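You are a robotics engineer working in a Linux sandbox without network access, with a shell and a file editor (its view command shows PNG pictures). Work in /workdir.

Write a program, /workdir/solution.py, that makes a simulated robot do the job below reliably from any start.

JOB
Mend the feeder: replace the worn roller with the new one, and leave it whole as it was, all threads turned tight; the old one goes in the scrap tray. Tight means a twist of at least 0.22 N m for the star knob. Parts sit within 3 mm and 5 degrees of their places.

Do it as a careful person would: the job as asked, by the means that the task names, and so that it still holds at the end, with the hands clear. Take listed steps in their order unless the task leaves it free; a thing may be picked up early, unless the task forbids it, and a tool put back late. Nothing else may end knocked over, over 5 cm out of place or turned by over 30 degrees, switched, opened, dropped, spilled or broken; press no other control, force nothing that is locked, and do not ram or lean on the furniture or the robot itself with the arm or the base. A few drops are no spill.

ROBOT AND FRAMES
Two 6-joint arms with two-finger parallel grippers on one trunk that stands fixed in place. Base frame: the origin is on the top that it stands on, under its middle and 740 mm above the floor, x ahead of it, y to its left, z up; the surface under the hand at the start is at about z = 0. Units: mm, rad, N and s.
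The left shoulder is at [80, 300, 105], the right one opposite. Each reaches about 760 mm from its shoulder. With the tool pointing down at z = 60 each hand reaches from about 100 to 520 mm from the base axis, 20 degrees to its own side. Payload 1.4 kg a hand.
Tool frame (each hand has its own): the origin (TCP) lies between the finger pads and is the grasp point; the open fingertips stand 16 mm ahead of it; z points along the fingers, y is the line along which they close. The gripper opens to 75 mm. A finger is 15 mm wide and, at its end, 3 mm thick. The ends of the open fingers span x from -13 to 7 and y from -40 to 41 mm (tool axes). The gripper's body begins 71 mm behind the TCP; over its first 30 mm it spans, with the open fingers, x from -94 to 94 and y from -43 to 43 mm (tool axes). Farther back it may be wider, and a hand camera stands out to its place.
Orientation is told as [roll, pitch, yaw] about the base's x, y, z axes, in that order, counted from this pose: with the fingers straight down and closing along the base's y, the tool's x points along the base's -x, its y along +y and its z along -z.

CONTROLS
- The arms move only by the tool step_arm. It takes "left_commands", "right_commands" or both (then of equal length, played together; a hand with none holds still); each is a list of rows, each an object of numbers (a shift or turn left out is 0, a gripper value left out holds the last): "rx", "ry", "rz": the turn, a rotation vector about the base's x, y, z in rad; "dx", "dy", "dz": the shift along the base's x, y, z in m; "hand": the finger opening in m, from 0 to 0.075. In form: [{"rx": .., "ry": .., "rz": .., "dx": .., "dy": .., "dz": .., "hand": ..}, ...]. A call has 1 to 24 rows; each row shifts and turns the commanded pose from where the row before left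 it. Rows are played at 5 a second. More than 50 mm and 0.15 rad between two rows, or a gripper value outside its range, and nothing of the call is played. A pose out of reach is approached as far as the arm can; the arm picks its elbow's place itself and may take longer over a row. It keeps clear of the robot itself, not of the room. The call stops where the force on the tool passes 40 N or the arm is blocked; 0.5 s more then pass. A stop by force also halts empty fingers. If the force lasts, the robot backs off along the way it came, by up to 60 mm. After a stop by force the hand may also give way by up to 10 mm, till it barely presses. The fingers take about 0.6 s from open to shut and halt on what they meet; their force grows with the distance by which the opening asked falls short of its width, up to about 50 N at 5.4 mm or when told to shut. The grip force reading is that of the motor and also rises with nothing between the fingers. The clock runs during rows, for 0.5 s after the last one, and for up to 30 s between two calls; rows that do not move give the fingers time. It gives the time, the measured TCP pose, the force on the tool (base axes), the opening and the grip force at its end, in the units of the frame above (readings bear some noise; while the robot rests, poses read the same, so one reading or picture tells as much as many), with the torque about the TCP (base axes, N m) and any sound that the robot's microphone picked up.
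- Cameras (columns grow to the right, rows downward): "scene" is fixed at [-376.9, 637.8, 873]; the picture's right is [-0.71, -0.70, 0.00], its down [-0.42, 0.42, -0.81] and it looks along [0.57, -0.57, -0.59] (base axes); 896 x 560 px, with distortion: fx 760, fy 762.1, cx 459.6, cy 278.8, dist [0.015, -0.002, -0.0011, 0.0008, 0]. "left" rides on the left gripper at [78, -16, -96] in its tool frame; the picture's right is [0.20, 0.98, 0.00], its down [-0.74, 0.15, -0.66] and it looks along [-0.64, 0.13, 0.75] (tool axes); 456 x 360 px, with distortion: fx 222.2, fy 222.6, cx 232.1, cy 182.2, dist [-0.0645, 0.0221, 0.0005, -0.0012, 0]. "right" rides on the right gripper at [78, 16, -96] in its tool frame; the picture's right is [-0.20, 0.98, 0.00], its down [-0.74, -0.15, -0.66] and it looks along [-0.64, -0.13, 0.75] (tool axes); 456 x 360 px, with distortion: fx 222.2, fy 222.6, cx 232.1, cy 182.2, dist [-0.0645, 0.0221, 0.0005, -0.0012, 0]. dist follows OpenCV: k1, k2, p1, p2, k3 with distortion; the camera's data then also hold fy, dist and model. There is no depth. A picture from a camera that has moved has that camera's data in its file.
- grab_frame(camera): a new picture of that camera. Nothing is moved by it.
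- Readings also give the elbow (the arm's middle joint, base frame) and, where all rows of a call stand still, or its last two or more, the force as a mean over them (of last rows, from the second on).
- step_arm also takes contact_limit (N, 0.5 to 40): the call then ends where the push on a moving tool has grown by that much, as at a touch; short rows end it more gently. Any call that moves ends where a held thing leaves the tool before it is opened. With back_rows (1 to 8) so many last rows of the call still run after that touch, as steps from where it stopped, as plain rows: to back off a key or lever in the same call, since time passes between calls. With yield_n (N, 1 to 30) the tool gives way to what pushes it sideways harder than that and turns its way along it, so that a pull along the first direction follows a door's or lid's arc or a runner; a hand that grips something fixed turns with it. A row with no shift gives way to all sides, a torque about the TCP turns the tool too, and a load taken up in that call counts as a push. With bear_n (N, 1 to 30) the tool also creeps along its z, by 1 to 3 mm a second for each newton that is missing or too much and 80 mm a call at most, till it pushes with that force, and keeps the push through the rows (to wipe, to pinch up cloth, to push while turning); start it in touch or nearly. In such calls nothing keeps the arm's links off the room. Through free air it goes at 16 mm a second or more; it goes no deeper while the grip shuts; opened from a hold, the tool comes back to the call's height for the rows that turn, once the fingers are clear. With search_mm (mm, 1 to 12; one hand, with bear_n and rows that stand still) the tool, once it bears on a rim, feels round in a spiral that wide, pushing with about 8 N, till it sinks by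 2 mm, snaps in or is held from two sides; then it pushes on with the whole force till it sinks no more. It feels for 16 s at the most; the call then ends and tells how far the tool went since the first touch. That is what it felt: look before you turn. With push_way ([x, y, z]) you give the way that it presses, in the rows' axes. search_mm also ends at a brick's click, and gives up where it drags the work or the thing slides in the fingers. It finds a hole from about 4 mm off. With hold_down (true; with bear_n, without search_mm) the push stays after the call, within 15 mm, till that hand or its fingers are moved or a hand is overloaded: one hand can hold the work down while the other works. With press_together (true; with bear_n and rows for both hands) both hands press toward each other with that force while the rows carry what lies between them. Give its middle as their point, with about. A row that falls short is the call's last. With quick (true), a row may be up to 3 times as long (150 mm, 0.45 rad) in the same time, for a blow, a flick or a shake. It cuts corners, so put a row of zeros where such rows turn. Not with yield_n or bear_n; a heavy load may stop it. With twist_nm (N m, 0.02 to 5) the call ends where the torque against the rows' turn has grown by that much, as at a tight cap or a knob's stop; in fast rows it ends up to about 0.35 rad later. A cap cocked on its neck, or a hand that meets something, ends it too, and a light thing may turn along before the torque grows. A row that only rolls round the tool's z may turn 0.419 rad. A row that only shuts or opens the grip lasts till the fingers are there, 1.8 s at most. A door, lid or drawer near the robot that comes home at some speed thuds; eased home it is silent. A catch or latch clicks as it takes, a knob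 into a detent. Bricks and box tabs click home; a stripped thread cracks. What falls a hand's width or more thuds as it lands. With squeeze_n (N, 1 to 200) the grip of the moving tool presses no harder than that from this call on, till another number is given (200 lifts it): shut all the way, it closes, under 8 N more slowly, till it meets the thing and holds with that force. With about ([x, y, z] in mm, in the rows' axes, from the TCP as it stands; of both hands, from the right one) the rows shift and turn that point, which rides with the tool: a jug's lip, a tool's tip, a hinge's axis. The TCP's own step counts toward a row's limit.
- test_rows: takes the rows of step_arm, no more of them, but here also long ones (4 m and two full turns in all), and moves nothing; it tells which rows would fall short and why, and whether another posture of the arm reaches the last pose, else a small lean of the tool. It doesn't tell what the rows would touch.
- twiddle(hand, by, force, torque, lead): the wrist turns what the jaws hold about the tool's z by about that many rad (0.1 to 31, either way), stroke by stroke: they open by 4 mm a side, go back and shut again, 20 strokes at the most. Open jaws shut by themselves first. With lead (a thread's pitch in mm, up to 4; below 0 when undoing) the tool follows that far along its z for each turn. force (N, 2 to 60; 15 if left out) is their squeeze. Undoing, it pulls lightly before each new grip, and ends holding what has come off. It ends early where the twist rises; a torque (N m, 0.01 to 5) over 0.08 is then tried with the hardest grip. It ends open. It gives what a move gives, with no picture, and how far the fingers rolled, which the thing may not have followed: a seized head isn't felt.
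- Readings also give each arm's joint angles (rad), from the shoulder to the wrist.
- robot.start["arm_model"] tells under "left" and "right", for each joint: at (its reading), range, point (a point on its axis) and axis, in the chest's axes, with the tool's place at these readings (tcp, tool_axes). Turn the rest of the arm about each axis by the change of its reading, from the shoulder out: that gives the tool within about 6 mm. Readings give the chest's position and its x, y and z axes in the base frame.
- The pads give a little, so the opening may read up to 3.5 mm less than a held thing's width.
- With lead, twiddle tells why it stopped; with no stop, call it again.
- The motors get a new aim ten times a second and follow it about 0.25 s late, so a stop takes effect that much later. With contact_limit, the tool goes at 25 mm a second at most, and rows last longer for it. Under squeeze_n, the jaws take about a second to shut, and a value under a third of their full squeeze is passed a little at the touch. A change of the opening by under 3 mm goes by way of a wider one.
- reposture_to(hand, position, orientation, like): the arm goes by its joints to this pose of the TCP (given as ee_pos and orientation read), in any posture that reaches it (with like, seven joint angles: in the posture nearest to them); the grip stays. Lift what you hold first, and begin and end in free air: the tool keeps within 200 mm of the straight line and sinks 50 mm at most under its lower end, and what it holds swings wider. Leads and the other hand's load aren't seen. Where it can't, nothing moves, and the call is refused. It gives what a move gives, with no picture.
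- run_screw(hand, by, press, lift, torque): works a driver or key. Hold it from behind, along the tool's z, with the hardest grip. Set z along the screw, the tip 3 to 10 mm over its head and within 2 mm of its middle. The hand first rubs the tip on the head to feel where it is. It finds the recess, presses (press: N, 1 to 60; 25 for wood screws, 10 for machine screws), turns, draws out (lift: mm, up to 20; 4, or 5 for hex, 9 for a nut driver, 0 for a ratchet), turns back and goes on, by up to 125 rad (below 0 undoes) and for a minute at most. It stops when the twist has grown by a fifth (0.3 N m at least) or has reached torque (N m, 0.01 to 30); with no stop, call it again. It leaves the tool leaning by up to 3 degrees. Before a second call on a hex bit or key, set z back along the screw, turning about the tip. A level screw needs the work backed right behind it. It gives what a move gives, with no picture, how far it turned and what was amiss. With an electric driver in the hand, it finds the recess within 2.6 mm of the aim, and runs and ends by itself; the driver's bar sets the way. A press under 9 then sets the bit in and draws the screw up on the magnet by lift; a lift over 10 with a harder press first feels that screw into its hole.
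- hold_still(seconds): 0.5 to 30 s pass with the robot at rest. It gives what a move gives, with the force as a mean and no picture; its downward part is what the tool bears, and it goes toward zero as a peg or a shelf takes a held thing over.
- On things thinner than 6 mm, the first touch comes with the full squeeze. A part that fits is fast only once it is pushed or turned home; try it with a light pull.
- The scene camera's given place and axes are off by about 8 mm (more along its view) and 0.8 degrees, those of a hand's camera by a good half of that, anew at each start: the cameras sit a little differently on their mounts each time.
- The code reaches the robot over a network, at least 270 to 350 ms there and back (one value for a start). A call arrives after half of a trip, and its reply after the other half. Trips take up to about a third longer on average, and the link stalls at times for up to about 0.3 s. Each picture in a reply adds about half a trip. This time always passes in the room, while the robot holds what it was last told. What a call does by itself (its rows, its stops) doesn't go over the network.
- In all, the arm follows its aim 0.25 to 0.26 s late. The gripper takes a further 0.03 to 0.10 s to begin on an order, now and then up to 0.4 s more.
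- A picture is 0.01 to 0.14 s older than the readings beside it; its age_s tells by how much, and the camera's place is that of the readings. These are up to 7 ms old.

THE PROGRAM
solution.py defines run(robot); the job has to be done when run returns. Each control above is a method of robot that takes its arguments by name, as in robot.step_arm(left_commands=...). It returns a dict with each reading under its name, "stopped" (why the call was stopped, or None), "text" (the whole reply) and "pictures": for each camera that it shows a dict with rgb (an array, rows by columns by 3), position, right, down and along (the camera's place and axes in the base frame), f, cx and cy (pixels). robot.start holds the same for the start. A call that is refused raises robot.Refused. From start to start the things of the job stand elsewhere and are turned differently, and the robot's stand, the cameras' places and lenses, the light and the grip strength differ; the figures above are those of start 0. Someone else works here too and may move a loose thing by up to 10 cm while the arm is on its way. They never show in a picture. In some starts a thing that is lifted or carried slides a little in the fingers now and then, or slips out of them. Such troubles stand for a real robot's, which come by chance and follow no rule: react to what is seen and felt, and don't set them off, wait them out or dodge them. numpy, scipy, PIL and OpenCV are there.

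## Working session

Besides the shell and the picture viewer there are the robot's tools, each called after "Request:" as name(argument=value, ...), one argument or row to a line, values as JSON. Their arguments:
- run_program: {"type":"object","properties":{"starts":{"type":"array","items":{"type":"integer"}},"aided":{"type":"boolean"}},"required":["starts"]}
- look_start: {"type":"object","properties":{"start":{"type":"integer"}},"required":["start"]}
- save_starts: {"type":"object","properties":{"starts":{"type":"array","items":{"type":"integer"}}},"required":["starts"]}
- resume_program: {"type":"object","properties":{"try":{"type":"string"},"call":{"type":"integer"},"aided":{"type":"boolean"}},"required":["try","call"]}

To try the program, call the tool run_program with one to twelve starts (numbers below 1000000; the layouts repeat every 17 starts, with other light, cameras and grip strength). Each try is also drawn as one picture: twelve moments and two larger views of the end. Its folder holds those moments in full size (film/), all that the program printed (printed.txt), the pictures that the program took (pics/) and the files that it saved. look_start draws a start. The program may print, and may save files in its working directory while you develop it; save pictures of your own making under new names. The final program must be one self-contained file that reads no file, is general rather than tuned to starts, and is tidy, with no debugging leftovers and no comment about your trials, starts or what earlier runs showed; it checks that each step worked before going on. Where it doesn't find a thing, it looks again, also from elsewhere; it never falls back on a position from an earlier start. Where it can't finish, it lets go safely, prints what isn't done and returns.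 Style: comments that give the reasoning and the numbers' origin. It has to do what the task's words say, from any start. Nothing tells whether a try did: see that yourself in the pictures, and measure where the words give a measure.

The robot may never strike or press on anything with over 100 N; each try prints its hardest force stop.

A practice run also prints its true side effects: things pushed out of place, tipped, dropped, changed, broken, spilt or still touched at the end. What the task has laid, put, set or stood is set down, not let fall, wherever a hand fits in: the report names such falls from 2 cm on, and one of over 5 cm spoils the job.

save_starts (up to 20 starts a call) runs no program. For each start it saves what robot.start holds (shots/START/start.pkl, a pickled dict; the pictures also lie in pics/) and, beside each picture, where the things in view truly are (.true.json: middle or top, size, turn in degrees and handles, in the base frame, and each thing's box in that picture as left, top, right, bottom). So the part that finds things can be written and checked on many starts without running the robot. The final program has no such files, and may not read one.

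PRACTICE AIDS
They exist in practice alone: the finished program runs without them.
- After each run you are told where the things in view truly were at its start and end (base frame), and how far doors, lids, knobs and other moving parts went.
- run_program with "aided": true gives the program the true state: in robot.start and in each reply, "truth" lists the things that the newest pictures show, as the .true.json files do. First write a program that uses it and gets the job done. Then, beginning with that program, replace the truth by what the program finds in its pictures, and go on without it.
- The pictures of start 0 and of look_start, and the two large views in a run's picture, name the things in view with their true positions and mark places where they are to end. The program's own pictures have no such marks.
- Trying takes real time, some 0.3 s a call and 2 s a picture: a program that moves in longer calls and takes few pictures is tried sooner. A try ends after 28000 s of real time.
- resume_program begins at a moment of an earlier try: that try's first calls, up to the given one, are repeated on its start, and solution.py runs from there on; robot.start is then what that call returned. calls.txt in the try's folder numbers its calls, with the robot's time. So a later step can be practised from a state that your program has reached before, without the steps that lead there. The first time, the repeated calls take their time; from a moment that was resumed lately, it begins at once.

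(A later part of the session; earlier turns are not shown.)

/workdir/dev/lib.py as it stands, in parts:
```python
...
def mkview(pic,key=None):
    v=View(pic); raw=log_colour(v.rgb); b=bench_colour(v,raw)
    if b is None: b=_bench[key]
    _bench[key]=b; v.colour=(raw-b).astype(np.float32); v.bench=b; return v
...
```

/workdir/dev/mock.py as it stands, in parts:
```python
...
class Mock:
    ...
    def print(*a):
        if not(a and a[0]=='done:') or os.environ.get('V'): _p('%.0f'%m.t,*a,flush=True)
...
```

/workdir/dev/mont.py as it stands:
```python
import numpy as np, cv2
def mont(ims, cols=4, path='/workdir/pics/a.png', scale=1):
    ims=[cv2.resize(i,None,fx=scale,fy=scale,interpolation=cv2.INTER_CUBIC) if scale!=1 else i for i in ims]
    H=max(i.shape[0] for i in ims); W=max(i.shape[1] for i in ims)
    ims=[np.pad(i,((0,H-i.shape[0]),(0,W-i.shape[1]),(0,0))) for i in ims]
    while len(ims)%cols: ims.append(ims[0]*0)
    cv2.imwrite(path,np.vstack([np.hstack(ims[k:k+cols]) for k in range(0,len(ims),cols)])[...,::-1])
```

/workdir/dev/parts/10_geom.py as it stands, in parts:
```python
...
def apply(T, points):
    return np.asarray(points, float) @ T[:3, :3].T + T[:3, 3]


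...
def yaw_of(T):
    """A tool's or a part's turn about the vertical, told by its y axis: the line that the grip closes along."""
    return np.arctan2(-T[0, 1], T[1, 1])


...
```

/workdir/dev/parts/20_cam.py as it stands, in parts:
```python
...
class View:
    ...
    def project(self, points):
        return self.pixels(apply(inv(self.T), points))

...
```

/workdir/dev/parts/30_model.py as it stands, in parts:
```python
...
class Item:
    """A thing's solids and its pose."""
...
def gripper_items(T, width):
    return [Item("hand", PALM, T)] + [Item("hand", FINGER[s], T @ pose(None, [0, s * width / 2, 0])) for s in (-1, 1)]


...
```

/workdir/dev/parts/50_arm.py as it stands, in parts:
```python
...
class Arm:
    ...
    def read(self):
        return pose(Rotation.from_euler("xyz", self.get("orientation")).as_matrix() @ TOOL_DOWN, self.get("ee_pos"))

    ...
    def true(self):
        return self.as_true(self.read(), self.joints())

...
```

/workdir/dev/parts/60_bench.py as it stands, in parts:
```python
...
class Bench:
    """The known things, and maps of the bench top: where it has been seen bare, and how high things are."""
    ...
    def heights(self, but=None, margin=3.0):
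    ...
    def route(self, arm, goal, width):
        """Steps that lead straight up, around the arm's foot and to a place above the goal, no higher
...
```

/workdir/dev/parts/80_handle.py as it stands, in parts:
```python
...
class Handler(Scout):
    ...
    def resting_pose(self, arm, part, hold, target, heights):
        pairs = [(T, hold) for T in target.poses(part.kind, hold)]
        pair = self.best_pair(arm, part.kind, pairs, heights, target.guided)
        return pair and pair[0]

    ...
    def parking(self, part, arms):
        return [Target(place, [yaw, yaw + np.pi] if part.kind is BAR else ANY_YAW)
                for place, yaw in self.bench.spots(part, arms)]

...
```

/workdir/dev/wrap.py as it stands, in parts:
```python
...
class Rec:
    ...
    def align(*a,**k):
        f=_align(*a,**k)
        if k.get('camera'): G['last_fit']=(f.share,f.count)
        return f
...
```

View /workdir/runs/013_start3/film.png

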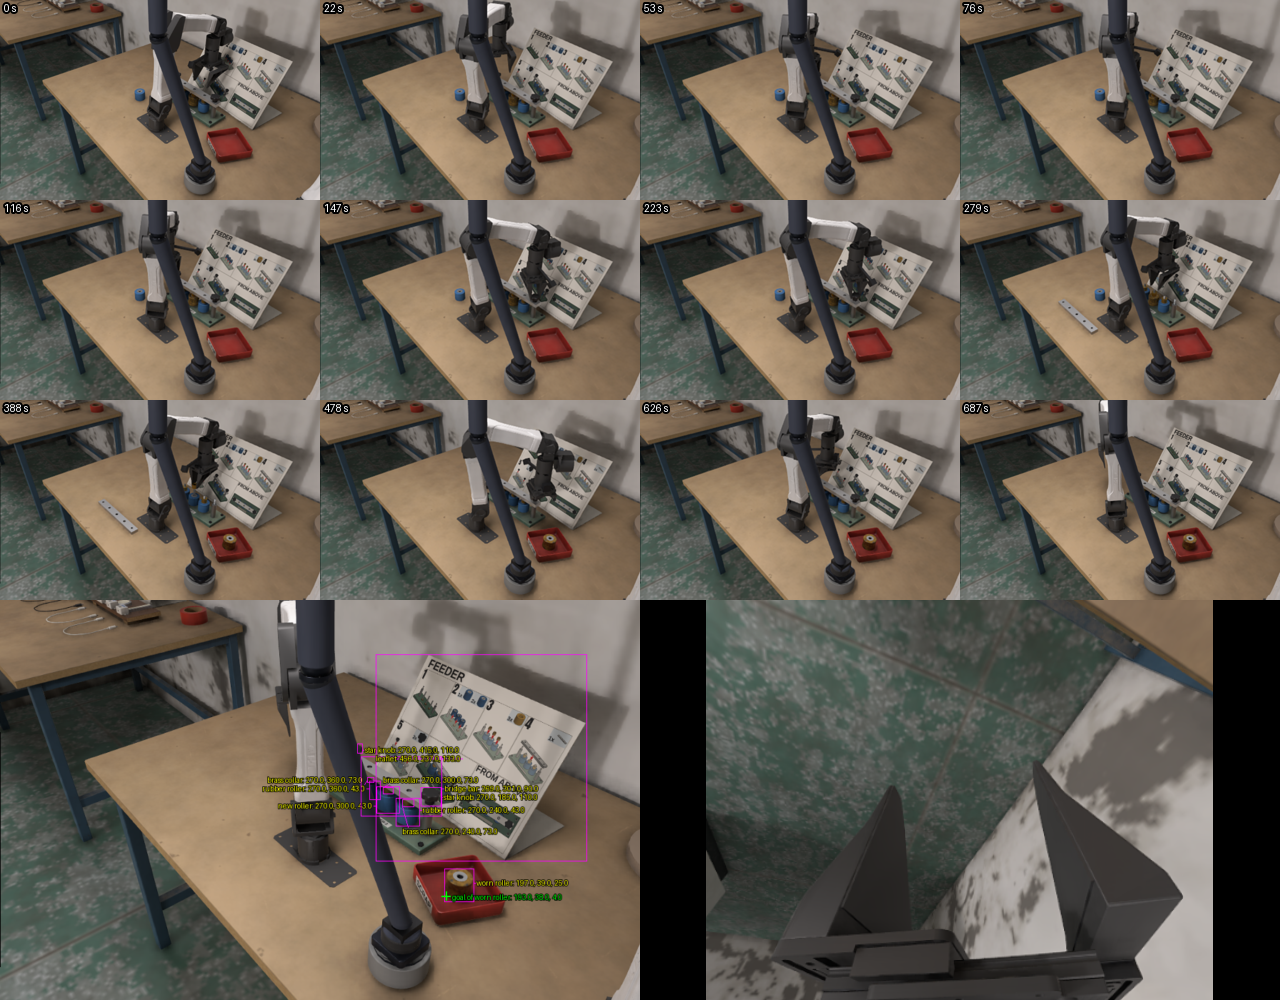

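```bash
cd /workdir; cat runs/013_start3/trace.txt | cut -c1-170 | grep -v "STATE"; ls runs/013_start3 | head -30
```

```text
18 #11      look left fixed 0.90/478 moved [22.3 -5.4  1.3] [ 0.2  0.8 -1.3]
22 #13      look left fixed 0.81/240 moved [ 0.6 -2.5 -0.1] [-0.  -0.  -0.1]
28 #15      look left fixed 0.86/338 moved [ 0.3  1.3 -0. ] [ 0.  -0.1  0.2]
28 #15    calibrate left -> _  
28 #16    sighted new roller _ _ -> False  
28 #16    sighted new roller _ _ -> True  
28 #16    sighted scrap tray _ _ -> False  
28 #16    sighted scrap tray _ _ -> False  
28 #16    sighted scrap tray _ _ -> True  
28 #16    winder left knob -> W(left,0,90)  
33 #18      look left fixed 0.99/374 moved [-0.2  0.1  0.4] [-0.3 -0.1 -0.1]
36 #20      look left fixed 0.97/400 moved [-0.2 -0.2 -0.1] [-0.1  0.1 -0. ]
36 #20    sight_knob W(left,0,90) -> 97.73  
102 #33    pulls_off -> False  
110 #36    pulls_off -> False  
118 #38    pulls_off -> True  
118 #39      look left fixed 0.91/150 moved [ 0.3  0.8 -0.7] [-0.2  0.2  0.1] held 0.87 [ 1.4   0.26  1.23 -0.    0.39  0.16]
123 #40    carry left _ -> (_,<[285.0, 495.0, 0.0] y15 t0>)  
123 #41      look left fixed 0.89/68 moved [-1.1  0.3 -0.2] [-0.2  0.1  0. ] held 0.90 [ 0.76  0.07  1.93 -0.01  0.5   0.06]
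133 #47      look left fixed 0.97/74 moved [ 0.2 -0.5  0.2] [-0.1 -0.   0. ]
133 #47    track left knob _ left -> True  
133 #47    put left <[285.0, 495.0, 0.0] y15 t0> -> None  
133 #47 done: take off the left knob
133 #47    winder right knob -> W(left,0,90)  
138 #49      look left fixed 0.96/137 moved [-0.6  0.3 -0.7] [0. 0. 0.]
141 #51      look left fixed 0.95/120 moved [-0.4  0.1 -0.2] [ 0.   0.1 -0. ]
141 #51    sight_knob W(left,0,90) -> 97.17  
209 #64    pulls_off -> False  
217 #67    pulls_off -> False  
224 #69    pulls_off -> True  
224 #70      look left fixed 0.93/239 moved [-0.3 -0.5 -0.2] [ 0.3  0.  -0. ] held 0.85 [ 2.03  0.26 -0.07  0.   -0.1  -0.13]
230 #71    carry left _ -> (_,<[105.0, 135.0, 0.0] y-75 t0>)  
230 #72      look left fixed 0.79/45 moved [ 0.3  0.3 -0.1] [ 0. -0. -0.] held 0.65 [ 1.6  -0.03  0.24  0.   -0.33 -0.36]
239 #78      look left fixed 0.98/43 moved [-0.1 -0.1  0. ] [-0.  0. -0.]
239 #78    track right knob _ left -> True  
239 #78    put left <[105.0, 135.0, 0.0] y-75 t0> -> None  
239 #78 done: take off the right knob
239 #78    plan bar _ _ None -> (left,<[0.0, 0.0, 19.0] y180 t0>)  
244 #80      look left fixed 0.97/427 moved [ 0.  -0.5  0.2] [-0.1 -0.1 -0.1]
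247 #82      look left fixed 0.99/445 moved [-0.2  0.8  0.5] [-0.   0.   0.2]
255 #89      look left fixed 0.99/129 moved [ 0.3 -0.3  0. ] [-0. -0.  0.] held 0.92 [ 0.04  0.31 -0.83  0.01 -0.17  0.04]
255 #89    take left bar <[0.0, 0.0, 19.0] y180 t0> -> None  
264 #91    carry left _ -> (_,<[-30.0, 465.0, 0.0] y-90 t0>)  
264 #92      look left NOT FIXED 0.00/0 moved [0. 0. 0.] [0. 0. 0.] held 0.93 [-0.01  0.33 -0.71  0.01 -0.22  0.05]
273 #98      look left NOT FIXED 0.00/0 moved [0. 0. 0.] [0. 0. 0.]
273 #98    track bar _ left -> True  
273 #98    put left <[-30.0, 465.0, 0.0] y-90 t0> -> None  
273 #98 done: take off the bar
273 #98    plan collar _ _ None -> (left,<[0.0, 0.0, 20.0] y-0 t0>)  
279 #100      look left fixed 0.94/616 moved [-0.2 -0.2  0.5] [-0.  -0.   0.1]
282 #102      look left fixed 0.93/691 moved [ 0.  -0.5  0.3] [-0.1 -0.1 -0.3]
287 #106      look left fixed 0.94/622 moved [ 0.3 -0.2 -0.2] [ 0.   0.  -0.1] held 0.88 [-0.87  0.16 -0.74  0.   -0.08 -0.01]
287 #106    take left collar <[0.0, 0.0, 20.0] y-0 t0> -> None  
291 #107    carry left _ -> (_,<[165.0, 435.0, 0.0] y45 t0>)  
291 #108      look left fixed 0.85/248 moved [-0.4 -0.2  0.5] [-0.  -0.2 -0.2] held 1.00 [-0.81  0.26 -0.89  0.   -0.15 -0.02]
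301 #114      look left fixed 0.85/238 moved [ 0.1  0.4 -0.2] [-0.  -0.1  0. ]
301 #114    track collar _ left -> True  
301 #114    put left <[165.0, 435.0, 0.0] y45 t0> -> None  
301 #114 done: take off the collar
301 #114    plan worn roller _ _ None -> (left,<[0.0, 0.0, 37.0] y-75 t0>)  
306 #116      look left fixed 0.92/440 moved [-0.4  0.1  0.6] [0.  0.1 0.2]
309 #118      look left fixed 0.91/415 moved [ 0.2 -1.1  0. ] [-0.  -0.  -0.3]
317 #122      look left fixed 0.97/312 moved [ 0.1 -0.  -0. ] [ 0.1 -0.   0.1] held 0.63 [ 3.35 -0.45 -5.1  -0.01  0.92 -0.  ]
317 #122    take left worn roller <[0.0, 0.0, 37.0] y-75 t0> -> None  
322 #123    carry left _ -> (_,<[197.2, 34.8, 3.8] y15 t0>)  
322 #124      look left NOT FIXED 1.00/11 moved [0. 0. 0.] [0. 0. 0.] held 0.66 [ 3.7  -0.45 -5.45 -0.03  0.94  0.05]
322 #124    track scrap tray _ left -> True  
331 #130      look left NOT FIXED 1.00/29 moved [0. 0. 0.] [0. 0. 0.]
331 #130    track worn roller _ left -> True  
331 #130    put left <[193.5, 38.1, 3.8] y15 t0> -> None  
331 #130 done: put the worn roller in the scrap tray
331 #130    plan new roller _ _ None -> (left,<[0.0, 0.0, 37.0] y75 t0>)  
340 #133      look left fixed 1.00/32 moved [-0.1 -0.2 -0. ] [-0. -0. -0.]
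340 #133    track new roller _ left -> True  
343 #135      look left NOT FIXED 0.00/0 moved [0. 0. 0.] [0. 0. 0.]
343 #135    track new roller _ left -> True  
348 #139      look left NOT FIXED 1.00/13 moved [0. 0. 0.] [0. 0. 0.] held 0.92 [-0.15  0.39 -0.94  0.02  0.17 -0.01]
348 #139    take left new roller <[0.0, 0.0, 37.0] y75 t0> -> None  
355 #140    carry left _ -> (_,<[269.9, 299.6, 22.0] y-150 t0>)  
355 #141      look left fixed 0.97/295 moved [ 0.2 -0.7  0.3] [ 0.   0.  -0.1] held 0.93 [-0.12  0.4  -0.97 -0.01  0.16 -0.  ]
360 #146      look left fixed 0.98/311 moved [0.1 0.4 0.1] [0.  0.  0.1] held 0.93 [-0.07  0.39 -1.02 -0.03  0.21 -0.02]
360 #146    line_up left <[269.9, 299.6, 22.0] y-150 t0> -> None  
363 #147    push_to left <[269.9, 299.6, 22.0] y-150 t0> 89.00 2 -> True  
367 #148    push_to left <[269.9, 299.6, 22.0] y-150 t0> 22.00 6 -> True  
367 #149      look left fixed 0.92/427 moved [-0.4  0.1  0.5] [ 0. -0.  0.] held 0.98 [ 0.04  0.32 -1.25 -0.02 -0.11 -0.02]
370 #151    insert left -> None  
370 #151 done: put on the new roller
370 #151    plan collar _ _ None -> (left,<[0.0, 0.0, 20.0] y-0 t0>)  
376 #153      look left fixed 0.84/231 moved [-0.  -0.2  0.2] [-0.1 -0.2 -0.2]
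376 #153    track collar _ left -> True  
379 #155      look left fixed 0.94/76 moved [-0.  -0.1 -0. ] [ 0.1 -0.1 -0.1]
379 #155    track collar _ left -> True  
385 #159      look left fixed 0.84/145 moved [-0.2  0.5 -0.3] [-0.1 -0.1  0.1] held 1.00 [ 0.88  0.29 -1.46 -0.   -0.03  0.01]
385 #159    take left collar <[0.0, 0.0, 20.0] y-0 t0> -> None  
388 #160    carry left _ -> (_,<[269.9, 299.6, 64.0] y-0 t0>)  
388 #161      look left fixed 0.95/697 moved [0.2 0.  0.3] [-0. -0.  0.] held 1.00 [ 1.06  0.31 -1.65 -0.   -0.09  0.01]
392 #165      look left fixed 0.95/730 moved [-0.2  0.3 -0. ] [0.1 0.1 0. ] held 1.00 [ 1.07  0.35 -1.68 -0.   -0.19  0.01]
392 #165    line_up left <[269.9, 299.6, 64.0] y-0 t0> -> None  
394 #166    push_to left <[269.9, 299.6, 64.0] y-0 t0> 89.00 2 -> True  
397 #167    push_to left <[269.9, 299.6, 64.0] y-0 t0> 64.00 6 -> True  
397 #168      look left fixed 0.94/798 moved [-0.1  0.1  0.6] [-0.  0. -0.] held 0.83 [ 0.93  0.36 -1.77  0.   -0.21  0.01]
400 #170    insert left -> None  
400 #170 done: put on the collar
400 #170    plan bar _ _ None -> (left,<[0.0, 0.0, 19.0] y180 t0>)  
405 #172      look left NOT FIXED 0.00/0 moved [0. 0. 0.] [0. 0. 0.]
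405 #172    track bar _ left -> True  
409 #174      look left NOT FIXED 0.00/0 moved [0. 0. 0.] [0. 0. 0.]
409 #174    track bar _ left -> True  
415 #179      look left NOT FIXED 0.00/0 moved [0. 0. 0.] [0. 0. 0.] held 1.00 [-0.29  0.31 -0.62  0.   -0.05 -0.02]
415 #179    take left bar <[0.0, 0.0, 19.0] y180 t0> -> None  
424 #181    carry left _ -> (_,<[269.9, 299.6, 83.0] y90 t0>)  
424 #182      look left fixed 0.93/128 moved [ 0.  -0.3  0. ] [-0.1 -0.1  0. ] held 0.92 [-0.25  0.29 -0.79  0.01 -0.   -0.04]
427 #185      look left fixed 0.99/152 moved [-0.1 -0.2  0.1] [-0.   0.1 -0. ] held 0.92 [-0.25  0.28 -0.78  0.01 -0.01 -0.04]
427 #185    line_up left <[269.9, 299.6, 83.0] y90 t0> -> None  
429 #186    push_to left <[269.9, 299.6, 83.0] y90 t0> 101.50 2 -> True  
431 #187    push_to left <[269.9, 299.6, 83.0] y90 t0> 83.00 6 -> True  
431 #188      look left fixed 0.99/218 moved [-0.4  0.3  0.4] [ 0.1 -0.  -0.1] held 0.99 [-0.23  0.28 -0.73  0.02 -0.04 -0.02]
434 #190    insert left -> None  1.5s
434 #190 done: put on the bar
434 #190    winder right knob -> W(left,0,90)  
434 #190    plan right knob _ _ _ -> (left,<[0.0, 0.0, 24.0] y-0 t0>)  
438 #192      look left fixed 0.84/43 moved [0.2 0.1 0. ] [ 0.   0.  -0.1]
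438 #192    track right knob _ left -> True  
442 #194      look left NOT FIXED 1.00/18 moved [0. 0. 0.] [0. 0. 0.]
442 #194    track right knob _ left -> True  
446 #197      look left NOT FIXED 0.92/22 moved [0. 0. 0.] [0. 0. 0.] held 0.60 [-1.11  0.05  0.92  0.    0.43 -0.17]
446 #197    take left right knob <[0.0, 0.0, 24.0] y-0 t0> -> None  
451 #198    carry left _ -> (_,<[270.0, 184.6, 97.0] y-3 t0>)  
451 #199      look left fixed 0.96/480 moved [ 0.6 -1.  -0.2] [ 0.2  0.4 -0.1] held 0.88 [-0.88  0.21  0.83  0.    0.26 -0.36]
456 #204      look left fixed 0.96/478 moved [-0.1 -0.1 -0. ] [0.  0.1 0.1] held 0.78 [-1.08  0.21  1.    0.01  0.29 -0.5 ]
456 #204    line_up left <[270.0, 184.6, 97.0] y-3 t0> -> None  
466 #208    pulls_off -> False  
466 #208    start_thread W(left,0,90) -> None  
545 #223    STOP stopped in row 13 (left hand): the torque grew by the amount asked; the commanded pose is now the measured one
550 #226    wring 0.44 -> True  
552 #229      look left fixed 0.92/413 moved [ 0.6 -0.1  0.1] [0.1 0.2 0.2]
552 #229    sight_knob W(left,0,90) -> 97.51  
552 #229 done: put on the right knob
552 #229    winder left knob -> W(left,0,90)  
552 #229    plan left knob _ _ _ -> (left,<[0.0, 0.0, 24.0] y-0 t0>)  
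558 #231      look left fixed 0.92/103 moved [ 0.4 -0.5  0.8] [0.3 0.  0.1]
558 #231    track left knob _ left -> True  
564 #233      look left fixed 0.90/62 moved [ 0.   0.  -1.4] [ 0.2 -0.1  0.1]
564 #233    track left knob _ left -> True  
570 #238      look left fixed 0.91/86 moved [-0.1  0.5  0.5] [-0.2  0.1 -0. ] held 0.78 [-0.96  0.03  0.51 -0.    0.6  -0.17]
570 #238    take left left knob <[0.0, 0.0, 24.0] y-0 t0> -> None  
574 #239    carry left _ -> (_,<[269.8, 414.6, 97.0] y54 t0>)  
574 #240      look left fixed 0.96/117 moved [-0.  -0.7  0.2] [ 0.1 -0.   0.1] held 0.87 [-0.21  0.27 -0.12 -0.    0.61 -0.18]
578 #245      look left fixed 0.98/120 moved [-0.1  0.1  1. ] [ 0.1 -0.3  0.1] held 0.87 [-0.56  0.25  0.23 -0.    0.49 -0.31]
584 #250      look left fixed 0.91/106 moved [-0.2 -0.4  0.2] [ 0.  -0.1 -0. ] held 0.87 [-0.64  0.25  0.32 -0.    0.34 -0.42]
586 #253      look left fixed 0.96/118 moved [-0.1 -0.4 -0.9] [ 0.1  0.2 -0.1] held 0.85 [-0.78  0.23  0.47 -0.01  0.29 -0.54]
586 #253    line_up left <[269.8, 414.6, 97.0] y54 t0> -> None  
597 #257    pulls_off -> False  
597 #257    start_thread W(left,0,90) -> None  
675 #272    STOP stopped in row 12 (left hand): the torque grew by the amount asked; the commanded pose is now the measured one
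681 #276    wring 0.46 -> True  
684 #279      look left fixed 0.97/282 moved [ 0.5 -0.3  0.1] [ 0.1  0.1 -0.1]
684 #279    sight_knob W(left,0,90) -> 97.78  
684 #279 done: put on the left knob
687 #280 END real 2347 cpu 31
calls.txt
film
film.png
first.pkl
log.pkl
pics
printed.txt
solution.py
state_114.pkl
state_130.pkl
state_151.pkl
state_16.pkl
state_170.pkl
state_190.pkl
state_229.pkl
state_47.pkl
state_78.pkl
state_98.pkl
trace.txt
```

```bash
cd /workdir; cat runs/013_start0/trace.txt | cut -c1-170 | grep -v "STATE" | head -64; echo; cat runs/013_start1/trace.txt | cut -c1-170 | grep -v "STATE" | tail -32 | head -22
```

```text
22 #11      look right fixed 0.86/411 moved [  3.6 -11.    1.9] [ 0.7 -2.4 -3. ]
26 #13      look right fixed 0.84/341 moved [-1.1 -5.3 -0.7] [ 0.2  0.2 -0.1]
32 #15      look right fixed 0.86/386 moved [ 0.2  1.4 -0.2] [-0.1  0.   0.3]
32 #15    calibrate right -> _  
32 #16    sighted new roller _ _ -> True  
32 #16    sighted scrap tray _ _ -> False  
32 #16    sighted scrap tray _ _ -> False  
32 #16    sighted scrap tray _ _ -> True  
50 #24      look left fixed 0.92/374 moved [ -9.  -11.8   3.9] [-3.5 -2.4 -2. ]
54 #26      look left fixed 0.96/451 moved [ 1.5 -2.5  1.4] [-0.6  0.   0.1]
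60 #28      look left fixed 0.98/318 moved [ 0.4  0.7 -1.5] [ 0.1 -0.   0. ]
60 #28    calibrate left -> _  
60 #28    winder left knob -> W(left,0.17,60)  
60 #28    winder left knob -> W(left,0.17,60)  1.5s
63 #30      look left fixed 0.94/270 moved [ 1.4  0.1 -1. ] [-0.4 -0.1  0.3]
66 #32      look left fixed 0.95/250 moved [ 1.5  0.9 -0. ] [-0.1  0.1  0.1]
66 #32    sight_knob W(left,0.17,60) -> 97.27  
156 #54    pulls_off -> False  
164 #57    pulls_off -> False  
170 #59    pulls_off -> True  
170 #60      look left fixed 0.95/213 moved [-0.6 -1.4 -0.1] [-0.1 -0.  -0.1] held 0.86 [ 1.37  0.19  2.98  0.    0.18 -0.21]
173 #61    carry left _ -> (_,<[345.0, 150.0, 0.0] y-0 t0>)  
173 #62      look left fixed 0.71/238 moved [ 0.9 -1.3  0.1] [-0.2 -0.2 -0.1] held 0.80 [ 0.97  0.26  3.58  0.    0.69 -0.27]
182 #68      look left fixed 0.73/221 moved [1.2 1.1 0.2] [-0.1 -0.   0. ]
182 #68    track left knob _ left -> True  
182 #68    put left <[345.0, 150.0, 0.0] y-0 t0> -> None  
182 #68 done: take off the left knob
182 #68    winder right knob -> W(right,0.09,90)  
194 #71      look right fixed 1.00/86 moved [0.4 0.6 0.3] [ 0.1  0.  -0.1]
196 #73      look right fixed 1.00/79 moved [-0.5 -0.5  0.1] [-0.   0.1 -0.1]
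196 #73    sight_knob W(right,0.09,90) -> 97.19  
274 #91    pulls_off -> False  
282 #93    pulls_off -> True  
282 #94      look right fixed 0.89/206 moved [ 0.6  0.3 -0. ] [ 0.3  0.  -0.1] held 0.81 [-1.12 -0.18 -1.74 -0.01 -0.04  0.43]
287 #95    carry right _ -> (_,<[270.0, -165.0, 0.0] y15 t0>)  
287 #96      look right fixed 0.79/199 moved [-0.3  0.8 -0.4] [ 0.  -0.2  0.1] held 0.50 [-2.76 -0.12  0.03 -0.    0.88  0.64]
292 #98 something is under the right knob
294 #99    carry right _ -> (_,<[270.0, -165.0, 0.0] y15 t0>)  
294 #100      look right fixed 0.74/147 moved [0.5 0.4 0.2] [-0.1 -0.1 -0.1] held 0.54 [-3.29 -0.32  0.64 -0.    1.15  0.82]
298 #102 something is under the right knob
300 #103    carry right _ -> (_,<[270.0, -165.0, 0.0] y15 t0>)  
300 #104      look right fixed 0.75/157 moved [ 0.3 -0.1  0.2] [ 0.  -0.1 -0. ] held 0.59 [-3.31 -0.45  0.76 -0.01  1.21  0.97]
305 #106 something is under the right knob
307 #107    carry right _ -> (_,<[270.0, -165.0, 0.0] y15 t0>)  
307 #108      look right fixed 0.75/154 moved [-0.2  0.1 -0.3] [-0.  -0.1  0.1] held 0.55 [-3.67 -0.58  1.1  -0.01  1.38  1.12]
311 #110 something is under the right knob
313 #111    carry right _ -> (_,<[270.0, -165.0, 0.0] y15 t0>)  
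313 #112      look right fixed 0.75/157 moved [-0.1  0.   0. ] [ 0.  -0.1  0. ] held 0.54 [-3.55 -0.64  1.02 -0.01  1.41  1.19]
318 #114 something is under the right knob
320 #115    carry right _ -> (_,<[270.0, -165.0, 0.0] y15 t0>)  
320 #116      look right fixed 0.75/159 moved [ 0.3 -0.2 -0.1] [ 0.  -0.1 -0.1] held 0.55 [-3.8  -0.51  1.3  -0.01  1.31  1.3 ]
324 #118 something is under the right knob
324 #118 giving up, as something is under the right knob; not done: take off the right knob, take off the bar, take off the collar, put the worn roller in the scrap tray,
326 #119    carry right _ -> (_,<[270.0, -165.0, 0.0] y15 t0>)  
326 #120      look right fixed 0.77/161 moved [-0.   0.1  0. ] [ 0.  -0.1  0. ] held 0.55 [-3.43 -0.55  0.99 -0.01  1.19  1.31]
331 #122 something is under the right knob
333 #123    carry right _ -> (_,<[270.0, -165.0, 0.0] y15 t0>)  
333 #124      look right fixed 0.78/164 moved [-0.1 -0.1 -0.5] [-0.1  0.   0. ] held 0.59 [-3.19 -0.56  0.75 -0.01  1.08  1.36]
337 #126 something is under the right knob
339 #127    carry right _ -> (_,<[270.0, -165.0, 0.0] y15 t0>)  
339 #128      look right fixed 0.77/160 moved [0.2 0.2 0.3] [ 0.1 -0.1  0. ] held 0.57 [-3.4  -0.49  0.92 -0.01  1.22  1.45]
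344 #130 something is under the right knob
346 #131    carry right _ -> (_,<[270.0, -165.0, 0.0] y15 t0>)  
346 #132      look right fixed 0.75/153 moved [-0.   0.2 -0.1] [ 0. -0.  0.] held 0.54 [-3.75 -0.54  1.21 -0.01  1.29  1.45]

266 #94 done: take off the right knob
266 #94    plan bar _ _ None -> (right,<[-4.5, 0.0, 21.2] y-0 t20>)  
269 #96      look right fixed 0.98/340 moved [-0.7 -0.1 -0.5] [-0.1 -0.4  0.1]
272 #98      look right fixed 0.99/363 moved [-0.2  0.5  0.2] [-0.  -0.1  0. ]
277 #102      look right fixed 0.99/131 moved [ 0.3 -0.1 -0.1] [-0.1  0.   0. ] held 0.92 [ 0.52 -0.5  -0.01  0.01  0.19 -0.02]
277 #102    take right bar <[-4.5, 0.0, 21.2] y-0 t20> -> None  
281 #103    carry right _ -> (_,<[135.0, 15.0, 0.0] y90 t0>)  
281 #104      look right fixed 0.79/192 moved [ 0.3 -0.7 -0.4] [-0.1 -0.  -0.1] held 0.77 [ 0.21 -0.9   1.13  0.02 -0.44 -0.25]
291 #110      look right fixed 0.78/192 moved [ 0.3 -0.   0.4] [ 0.1 -0.1 -0. ]
291 #110    track bar _ right -> True  
291 #110    put right <[135.0, 15.0, 0.0] y90 t0> -> None  
291 #110 done: take off the bar
291 #110    plan collar _ _ None -> (right,<[-1.8, -1.8, 19.7] y45 t15>)  2.6s
298 #112      look right fixed 0.94/461 moved [0.1 1.  0.6] [-0.2  0.1  0.1]
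301 #114      look right fixed 0.91/471 moved [-0.7 -0.3 -0.7] [-0.1 -0.  -0. ]
305 #117      look right fixed 0.92/466 moved [0.6 0.  0.4] [0. 0. 0.] held 0.97 [-0.96 -0.28 -1.05  0.   -0.1   0.  ]
305 #117    take right collar <[-1.8, -1.8, 19.7] y45 t15> -> None  
305 #117 the collar cannot be brought to its place with this grip
305 #117 the collar cannot be brought to its place with this grip
305 #117 the collar cannot be brought to its place with this grip
305 #117 the collar cannot be brought to its place with this grip
305 #117 the collar cannot be brought to its place with this grip
```

View /workdir/runs/013_start0/film.png

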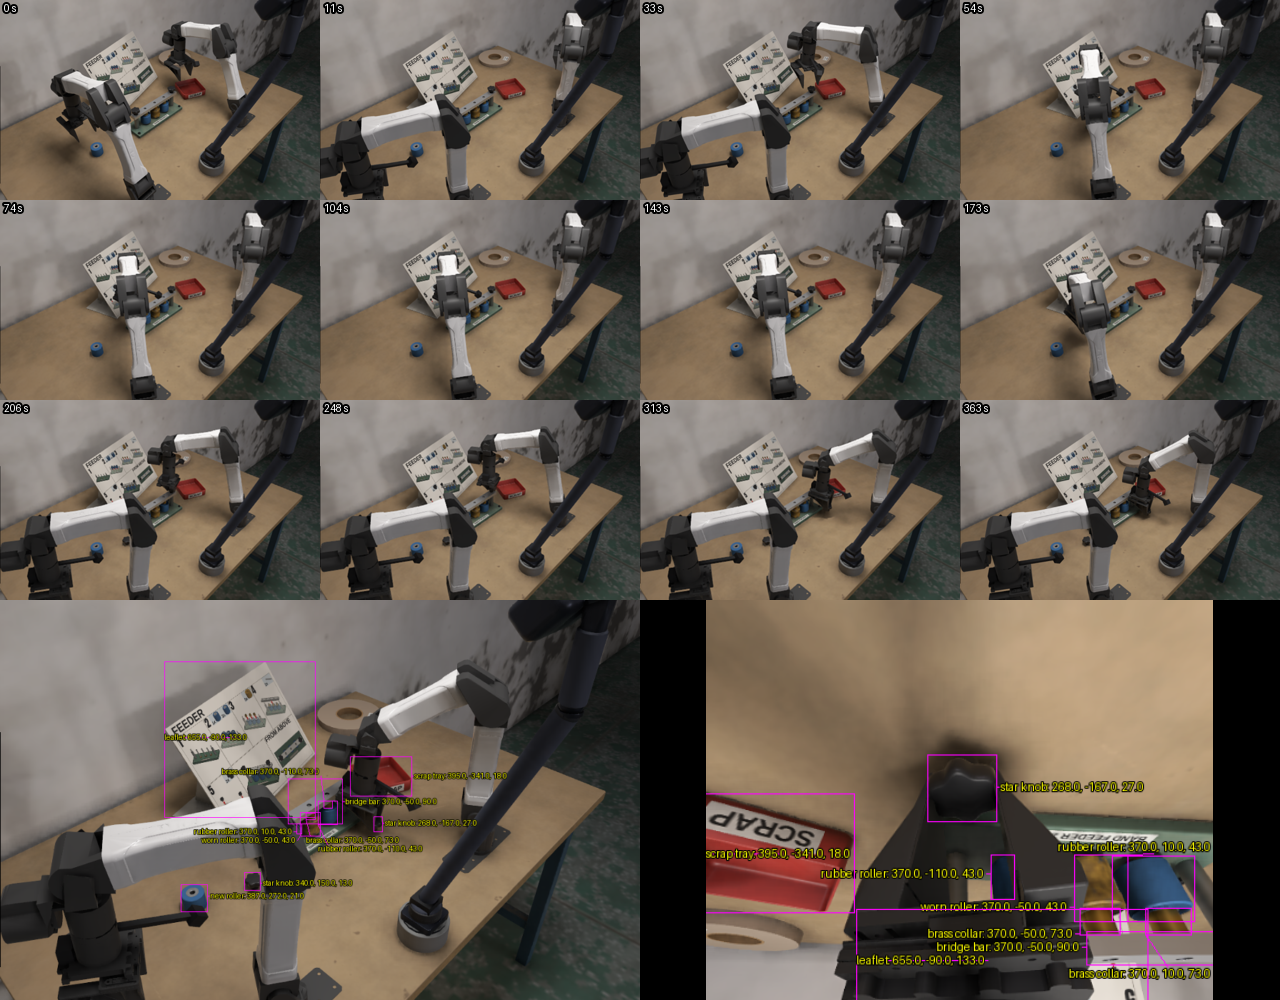

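```bash
cd /workdir; cat >> dev/lib.py <<'EOF'
def load(run):
    f=open(f'/workdir/runs/{run}/log.pkl','rb'); L=[]
    try:
        while True: L.append(pickle.load(f))
    except EOFError: pass
    pic=None
    for e in L:
        if e['what']=='call' and e['name']=='grab_frame': pic=e['reply']['pictures']; tr=e['reply'].get('truth')
        if e['what']=='look': e['pic']=pic[e['side']]; e['truth']=tr
    return L
def look_at(L,n):
    e=[e for e in L if e['what']=='look' and e['n']==n][0]; v=mkview(e['pic'],e['side']); v.T=e['T']
    items=[Item('feeder',FRAME,e['frame'])]+[Item('held' if st=='held' else nm,globals()[k].solids,T) for nm,k,st,T in e['parts'] if st!='lost']
    return e,v,items,gripper_items(e['tool'],e['width'])
def calls(L,a,b):
    for e in L:
        if e['what']=='call' and a<=e['n']<=b and e['name']=='step_arm':
            k=e['args']; h='left' if 'left_commands' in k else 'right'; rows=k[h+'_commands']; r=e['reply']
            print(e['n'],h,len(rows),{x:y for x,y in k.items() if 'comm' not in x},'d',np.round([1000*sum(w.get(x,0) for w in rows) for x in('dx','dy','dz')],1),'rz%.0f'%np.degrees(sum(w.get('rz',0) for w in rows)),
                  '->',r[h+'_ee_pos'],np.degrees(r[h+'_orientation']).round(1),'F',r[h+'_contact_force'],'M',r[h+'_ft_torque'],'w',r[h+'_width'],(r['stopped'] or '')[:40])
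EOF
cat > /tmp/a.py <<'EOF'
exec(open('/workdir/dev/lib.py').read())
L=load('013_start0'); calls(L,94,102); calls(L,140,142)
e,v,items,hand=look_at(L,140)
st=L[0]['start']
class K: reading=st
arm=Arm(K,'right'); arm.errors=e['errors']; K.reading=[x for x in L if x['what']=='call'][-1]['reply']; T=arm.true(); print(T)
bar=[i for i in items if i.name=='bar'][0]
P=apply(inv(T)@bar.T,np.array([[x,y,14] for x in np.arange(-135,-40,15) for y in (16,)]))
print(P)
print(apply(inv(T)@e['frame'],[0,-115,107.5]))
print(st['text'][:200] if 'text' in st else '')
EOF
python3 /tmp/a.py; ls runs/013_start0/film
```

```text
95 right 15 {} d [-106.4   -7.4  -62.1] rz-98 -> [269.2, -168.5, 76.7] [ 0.7 -2.3 19.8] F [2.7, 0.8, 0.0] M [0.04, 0.02, 0.03] w 31.9 
97 right 3 {'contact_limit': 20} d [ -2.7  -2.6 -49.5] rz-0 -> [270.0, -170.8, 37.5] [ 0.2 -3.7 19.3] F [-0.1, 1.9, 8.2] M [-0.17, -0.95, 0.04] w 31.9 
98 right 3 {'contact_limit': 20} d [ -0.4  -0.1 -12.9] rz0 -> [271.7, -171.0, 34.1] [-0.6 -5.1 19.4] F [-4.9, -0.4, 13.0] M [-0.13, -1.51, -0.04] w 31.9 
99 right 5 {} d [-1.1  3.1 47.7] rz1 -> [263.8, -171.7, 61.7] [ 1.4 -1.4 19.8] F [-3.1, -1.3, -1.1] M [-0.01, -0.05, 0.0] w 31.9 
101 right 2 {'contact_limit': 20} d [ -0.6  -0.5 -33.7] rz0 -> [265.2, -172.0, 37.3] [-0.2 -2.8 19.9] F [-1.0, 0.4, 7.7] M [-0.04, -0.88, -0.02] w 31.9 
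102 right 3 {'contact_limit': 20} d [ -0.4  -0.1 -13. ] rz0 -> [267.6, -172.2, 33.8] [-1.1 -4.5 19.6] F [-5.6, -0.2, 13.7] M [-0.11, -1.68, -0.09] w 31.9 
141 right 2 {'contact_limit': 20} d [ -1.9  -2.1 -35.5] rz-1 -> [266.2, -170.8, 37.8] [ 0.3 -2.9 20.4] F [-1.0, -0.4, 7.0] M [-0.04, -0.8, 0.05] w 31.9 
142 right 3 {'contact_limit': 20} d [ -0.3  -0.1 -13. ] rz0 -> [268.0, -171.2, 34.7] [-0.6 -4.3 20.2] F [-4.7, 0.5, 14.1] M [-0.13, -1.67, -0.07] w 31.9 
[[  -0.95   -0.27    0.12  267.09]
 [  -0.27    0.96    0.01 -166.66]
 [  -0.12   -0.02   -0.99   35.33]
 [   0.      0.      0.      1.  ]]
[[ -86.18  -42.42  -50.79]
 [ -90.43  -28.04  -50.55]
 [ -94.69  -13.66  -50.31]
 [ -98.94    0.72  -50.08]
 [-103.19   15.11  -49.84]
 [-107.44   29.49  -49.6 ]
 [-111.69   43.87  -49.36]]
[-108.34  -27.98  -58.95]
t: 0.0
left_ee_pos: [398.4, 296.3, 121.0]
left_orientation: [-0.007, 0.009, 0.002]
left_contact_force: [0.3, -0.5, 0.4]
left_ft_torque: [0.0, 0.02, -0.01]
left_width: 75.0
left_finger_force: 0.1
left_
00_0s.png
01_11s.png
02_33s.png
03_54s.png
04_74s.png
05_104s.png
06_143s.png
07_173s.png
08_206s.png
09_248s.png
10_313s.png
11_363s.png
```

```bash
cd /workdir; python3 - <<'EOF'
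import cv2,numpy as np
a=cv2.imread('runs/013_start0/film/11_363s.png'); print(a.shape)
h,w=a.shape[:2]
c=a[int(h*.3):int(h*.72),int(w*.42):int(w*.72)]
c=cv2.resize(c,None,fx=900/c.shape[1],fy=900/c.shape[1],interpolation=cv2.INTER_CUBIC)
c=(255*(c/255.)**0.55).astype('uint8'); cv2.imwrite('pics/a.png',c)
EOF
```

```text
(400, 640, 3)
```

View /workdir/pics/a.png

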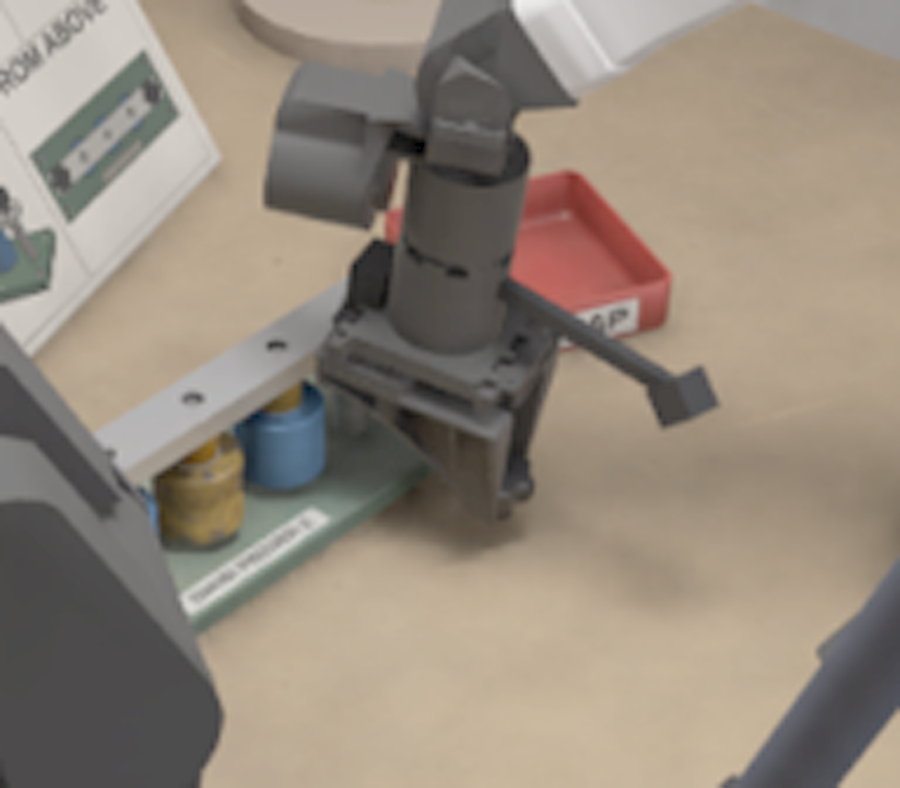

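```bash
cd /workdir; cat > /tmp/a.py <<'EOF'
exec(open('/workdir/dev/lib.py').read())
from PIL import Image
L=load('013_start0')
e,v,items,hand=look_at(L,140)
st=L[0]['start']
class K: reading=st
arm=Arm(K,'right'); arm.errors=e['errors']; K.reading=[x for x in L if x['what']=='call'][-1]['reply']; T=arm.true()
p=dict(st['pictures']['scene']); im=np.array(Image.open('runs/013_start0/film/11_363s.png').convert('RGB')); p['rgb']=cv2.resize(im,(896,560),interpolation=cv2.INTER_CUBIC)
s=mkview(p); s0=mkview(st['pictures']['scene'])
its=[i for i in items if i.name not in('held',)]
f=align(s,its[:8],its,e['frame'][:3,3],np.diag([15]*3+[.01]*3)**2,(12,8,6,4,3,2),camera=True); print(f.share)
k=7; x0,y0=400,190
a=cv2.resize((255*(s.rgb[y0:y0+170,x0:x0+200]/255.)**.5).astype('uint8'),None,fx=k,fy=k,interpolation=cv2.INTER_CUBIC)
def P(x): return tuple(((s.project(np.array(x,float))-[x0,y0]+.5)*k).round().astype(int).tolist())
for it in gripper_items(T,32)[1:]:
    for so in it.solids:
        h=cv2.convexHull(np.array([P(q) for q in apply(it.T,so.points)])); cv2.polylines(a,[h],True,(0,255,0),1)
for x in(-94,8):
  for y in(-43,43):
    for z in(-71,-50): cv2.circle(a,P(apply(T,[x,y,z])),3,(255,0,0) if z==-71 else (0,0,255),-1)
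for q in apply(items[7].T,items[7].solids[0].points): cv2.circle(a,P(q),3,(255,255,0),-1)
Image.fromarray(a[:1000,:1300]).save('pics/a.png')
EOF
python3 /tmp/a.py
```

```text
0.5015197568389058
```

View /workdir/pics/a.png

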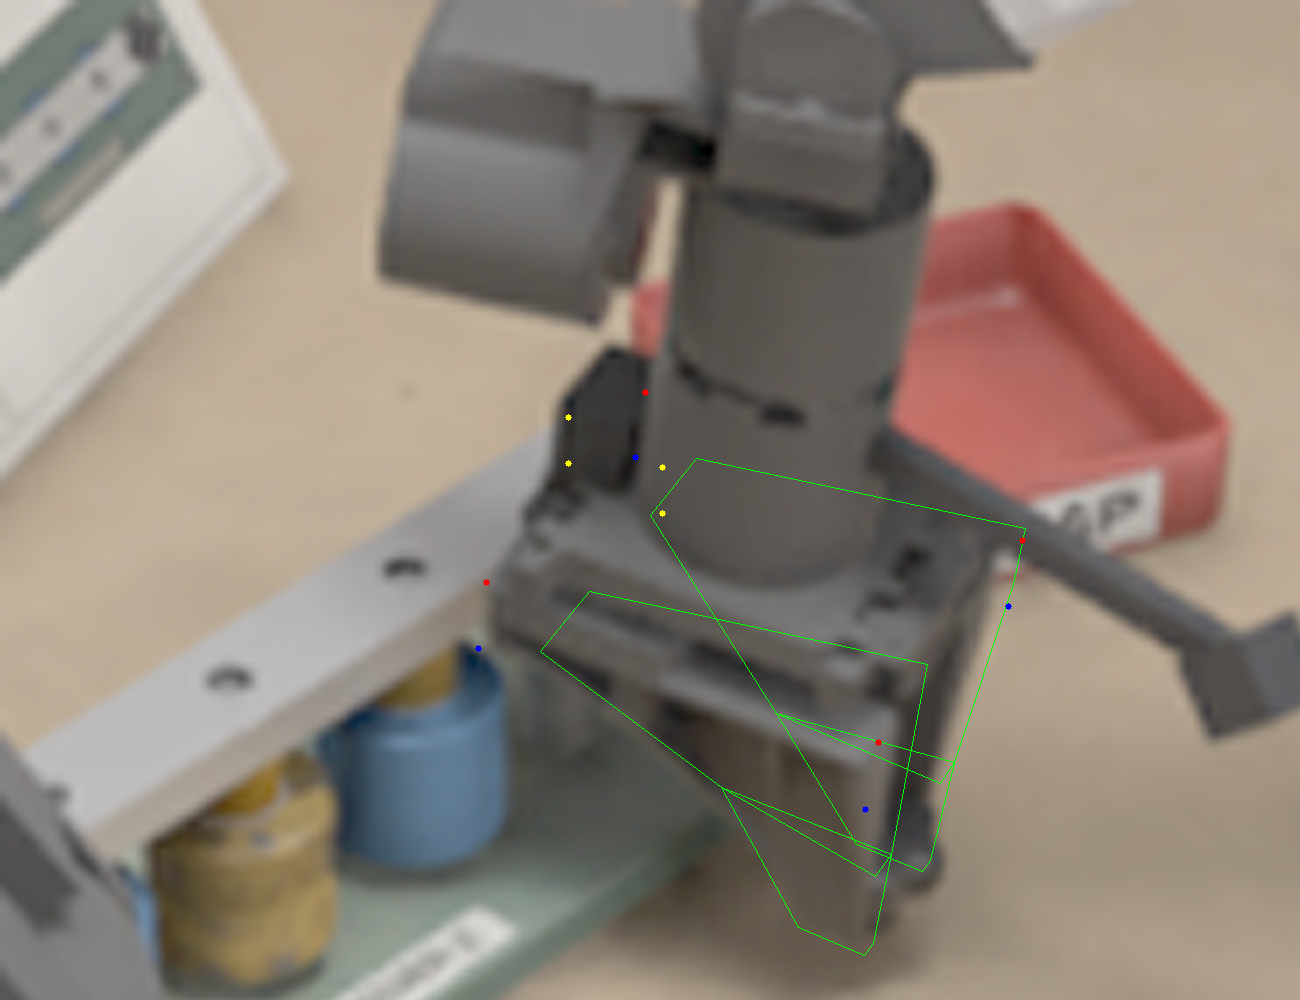

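```bash
cd /workdir; cp -r dev/parts dev/parts_013; cat > dev/replay.py <<'EOF'
# feeds a run's logged replies to the program; job=replay(run, n) stops before call n+1
exec(open('/workdir/dev/lib.py').read())
class Over(BaseException): pass
class Fake:
    class Refused(Exception): pass
    def __init__(s,L,upto): s.start=L[0]['start']; s.calls=[e for e in L if e['what']=='call']; s.n=0; s.upto=min(upto,len(s.calls))
    def __getattr__(s,name):
        def f(**k):
            if s.n>=s.upto: raise Over
            e=s.calls[s.n]; s.n+=1
            if e['name']!=name: print('DIVERGED at',s.n); raise Over
            return e['reply']
        return f
def replay(name,upto=10**9):
    global L,fake
    L=load(name); fake=Fake(L,upto); box=[]; init=Job.__init__
    def keep(self,r): init(self,r); box.append(self)
    Job.__init__=keep
    try: run(fake)
    except Over: pass
    Job.__init__=init
    return box[0]
EOF
cat > /tmp/a.py <<'EOF'
exec(open('/workdir/dev/replay.py').read())
job=replay('013_start1'); arm=job.arms[1]; b=job.bench; part=arm.held
print(arm.true(), np.degrees(arm.errors[:4]))
ts=job.parking(part,[arm]); h=b.heights(part); hold=inv(arm.in_hand)
for t in ts[:4]:
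    T=job.resting_pose(arm,part,hold,t,h); print(t.place,None if T is None else (np.degrees(yaw_of(T@hold)),b.route(arm,T@hold,None) is not None))
_c=Bench.clearance
def c(self,h,p):
    r=_c(self,h,p); k=(p[:,2]-self.at(h,p)).argmin(); print('  clear',round(r,1),p[k].round(0),self.at(h,p)[k]); return r
T=job.resting_pose(arm,part,hold,ts[0],h)
Bench.clearance=c
b.route(arm,T@hold,None)
from PIL import Image
hh=b.heights(margin=12); im=np.dstack([np.clip(hh,0,255),b.bare*128,hh*0]).astype('uint8').transpose(1,0,2)[::-1,::-1]; Image.fromarray(cv2.resize(im,None,fx=2,fy=2)).save('pics/a.png')
EOF
python3 /tmp/a.py | tail -22
```

```text
the collar cannot be brought to its place with this grip
the collar cannot be brought to its place with this grip
the collar cannot be brought to its place with this grip
the collar cannot be brought to its place with this grip
the collar cannot be brought to its place with this grip
the collar cannot be brought to its place with this grip
giving up, as the collar cannot be brought to its place with this grip; not done: take off the collar, put the worn roller in the scrap tray, put on the new roller, put on the collar, put on the bar, put on the right knob, put on the left knob
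the collar cannot be brought to its place with this grip
the collar cannot be brought to its place with this grip
the collar cannot be brought to its place with this grip
the collar cannot be brought to its place with this grip
the collar cannot be brought to its place with this grip
the collar cannot be brought to its place with this grip
the hands are not clear: the collar cannot be brought to its place with this grip
[[ -0.69  -0.71   0.17 370.5 ]
 [ -0.68   0.71   0.17  48.13]
 [ -0.24   0.    -0.97 117.37]
 [  0.     0.     0.     1.  ]] [0.94 1.2  0.53 4.77]
[210. -15.   0.] None
[225.  30.   0.] None
[270.  45.   0.] None
[ 360. -225.    0.] NoneTraceback (most recent call last):
  File "/tmp/a.py", line 12, in <module>
    b.route(arm,T@hold,None)
                ~^~~~~
ValueError: matmul: Input operand 0 does not have enough dimensions (has 0, gufunc core with signature (n?,k),(k,m?)->(n?,m?) requires 1)
```

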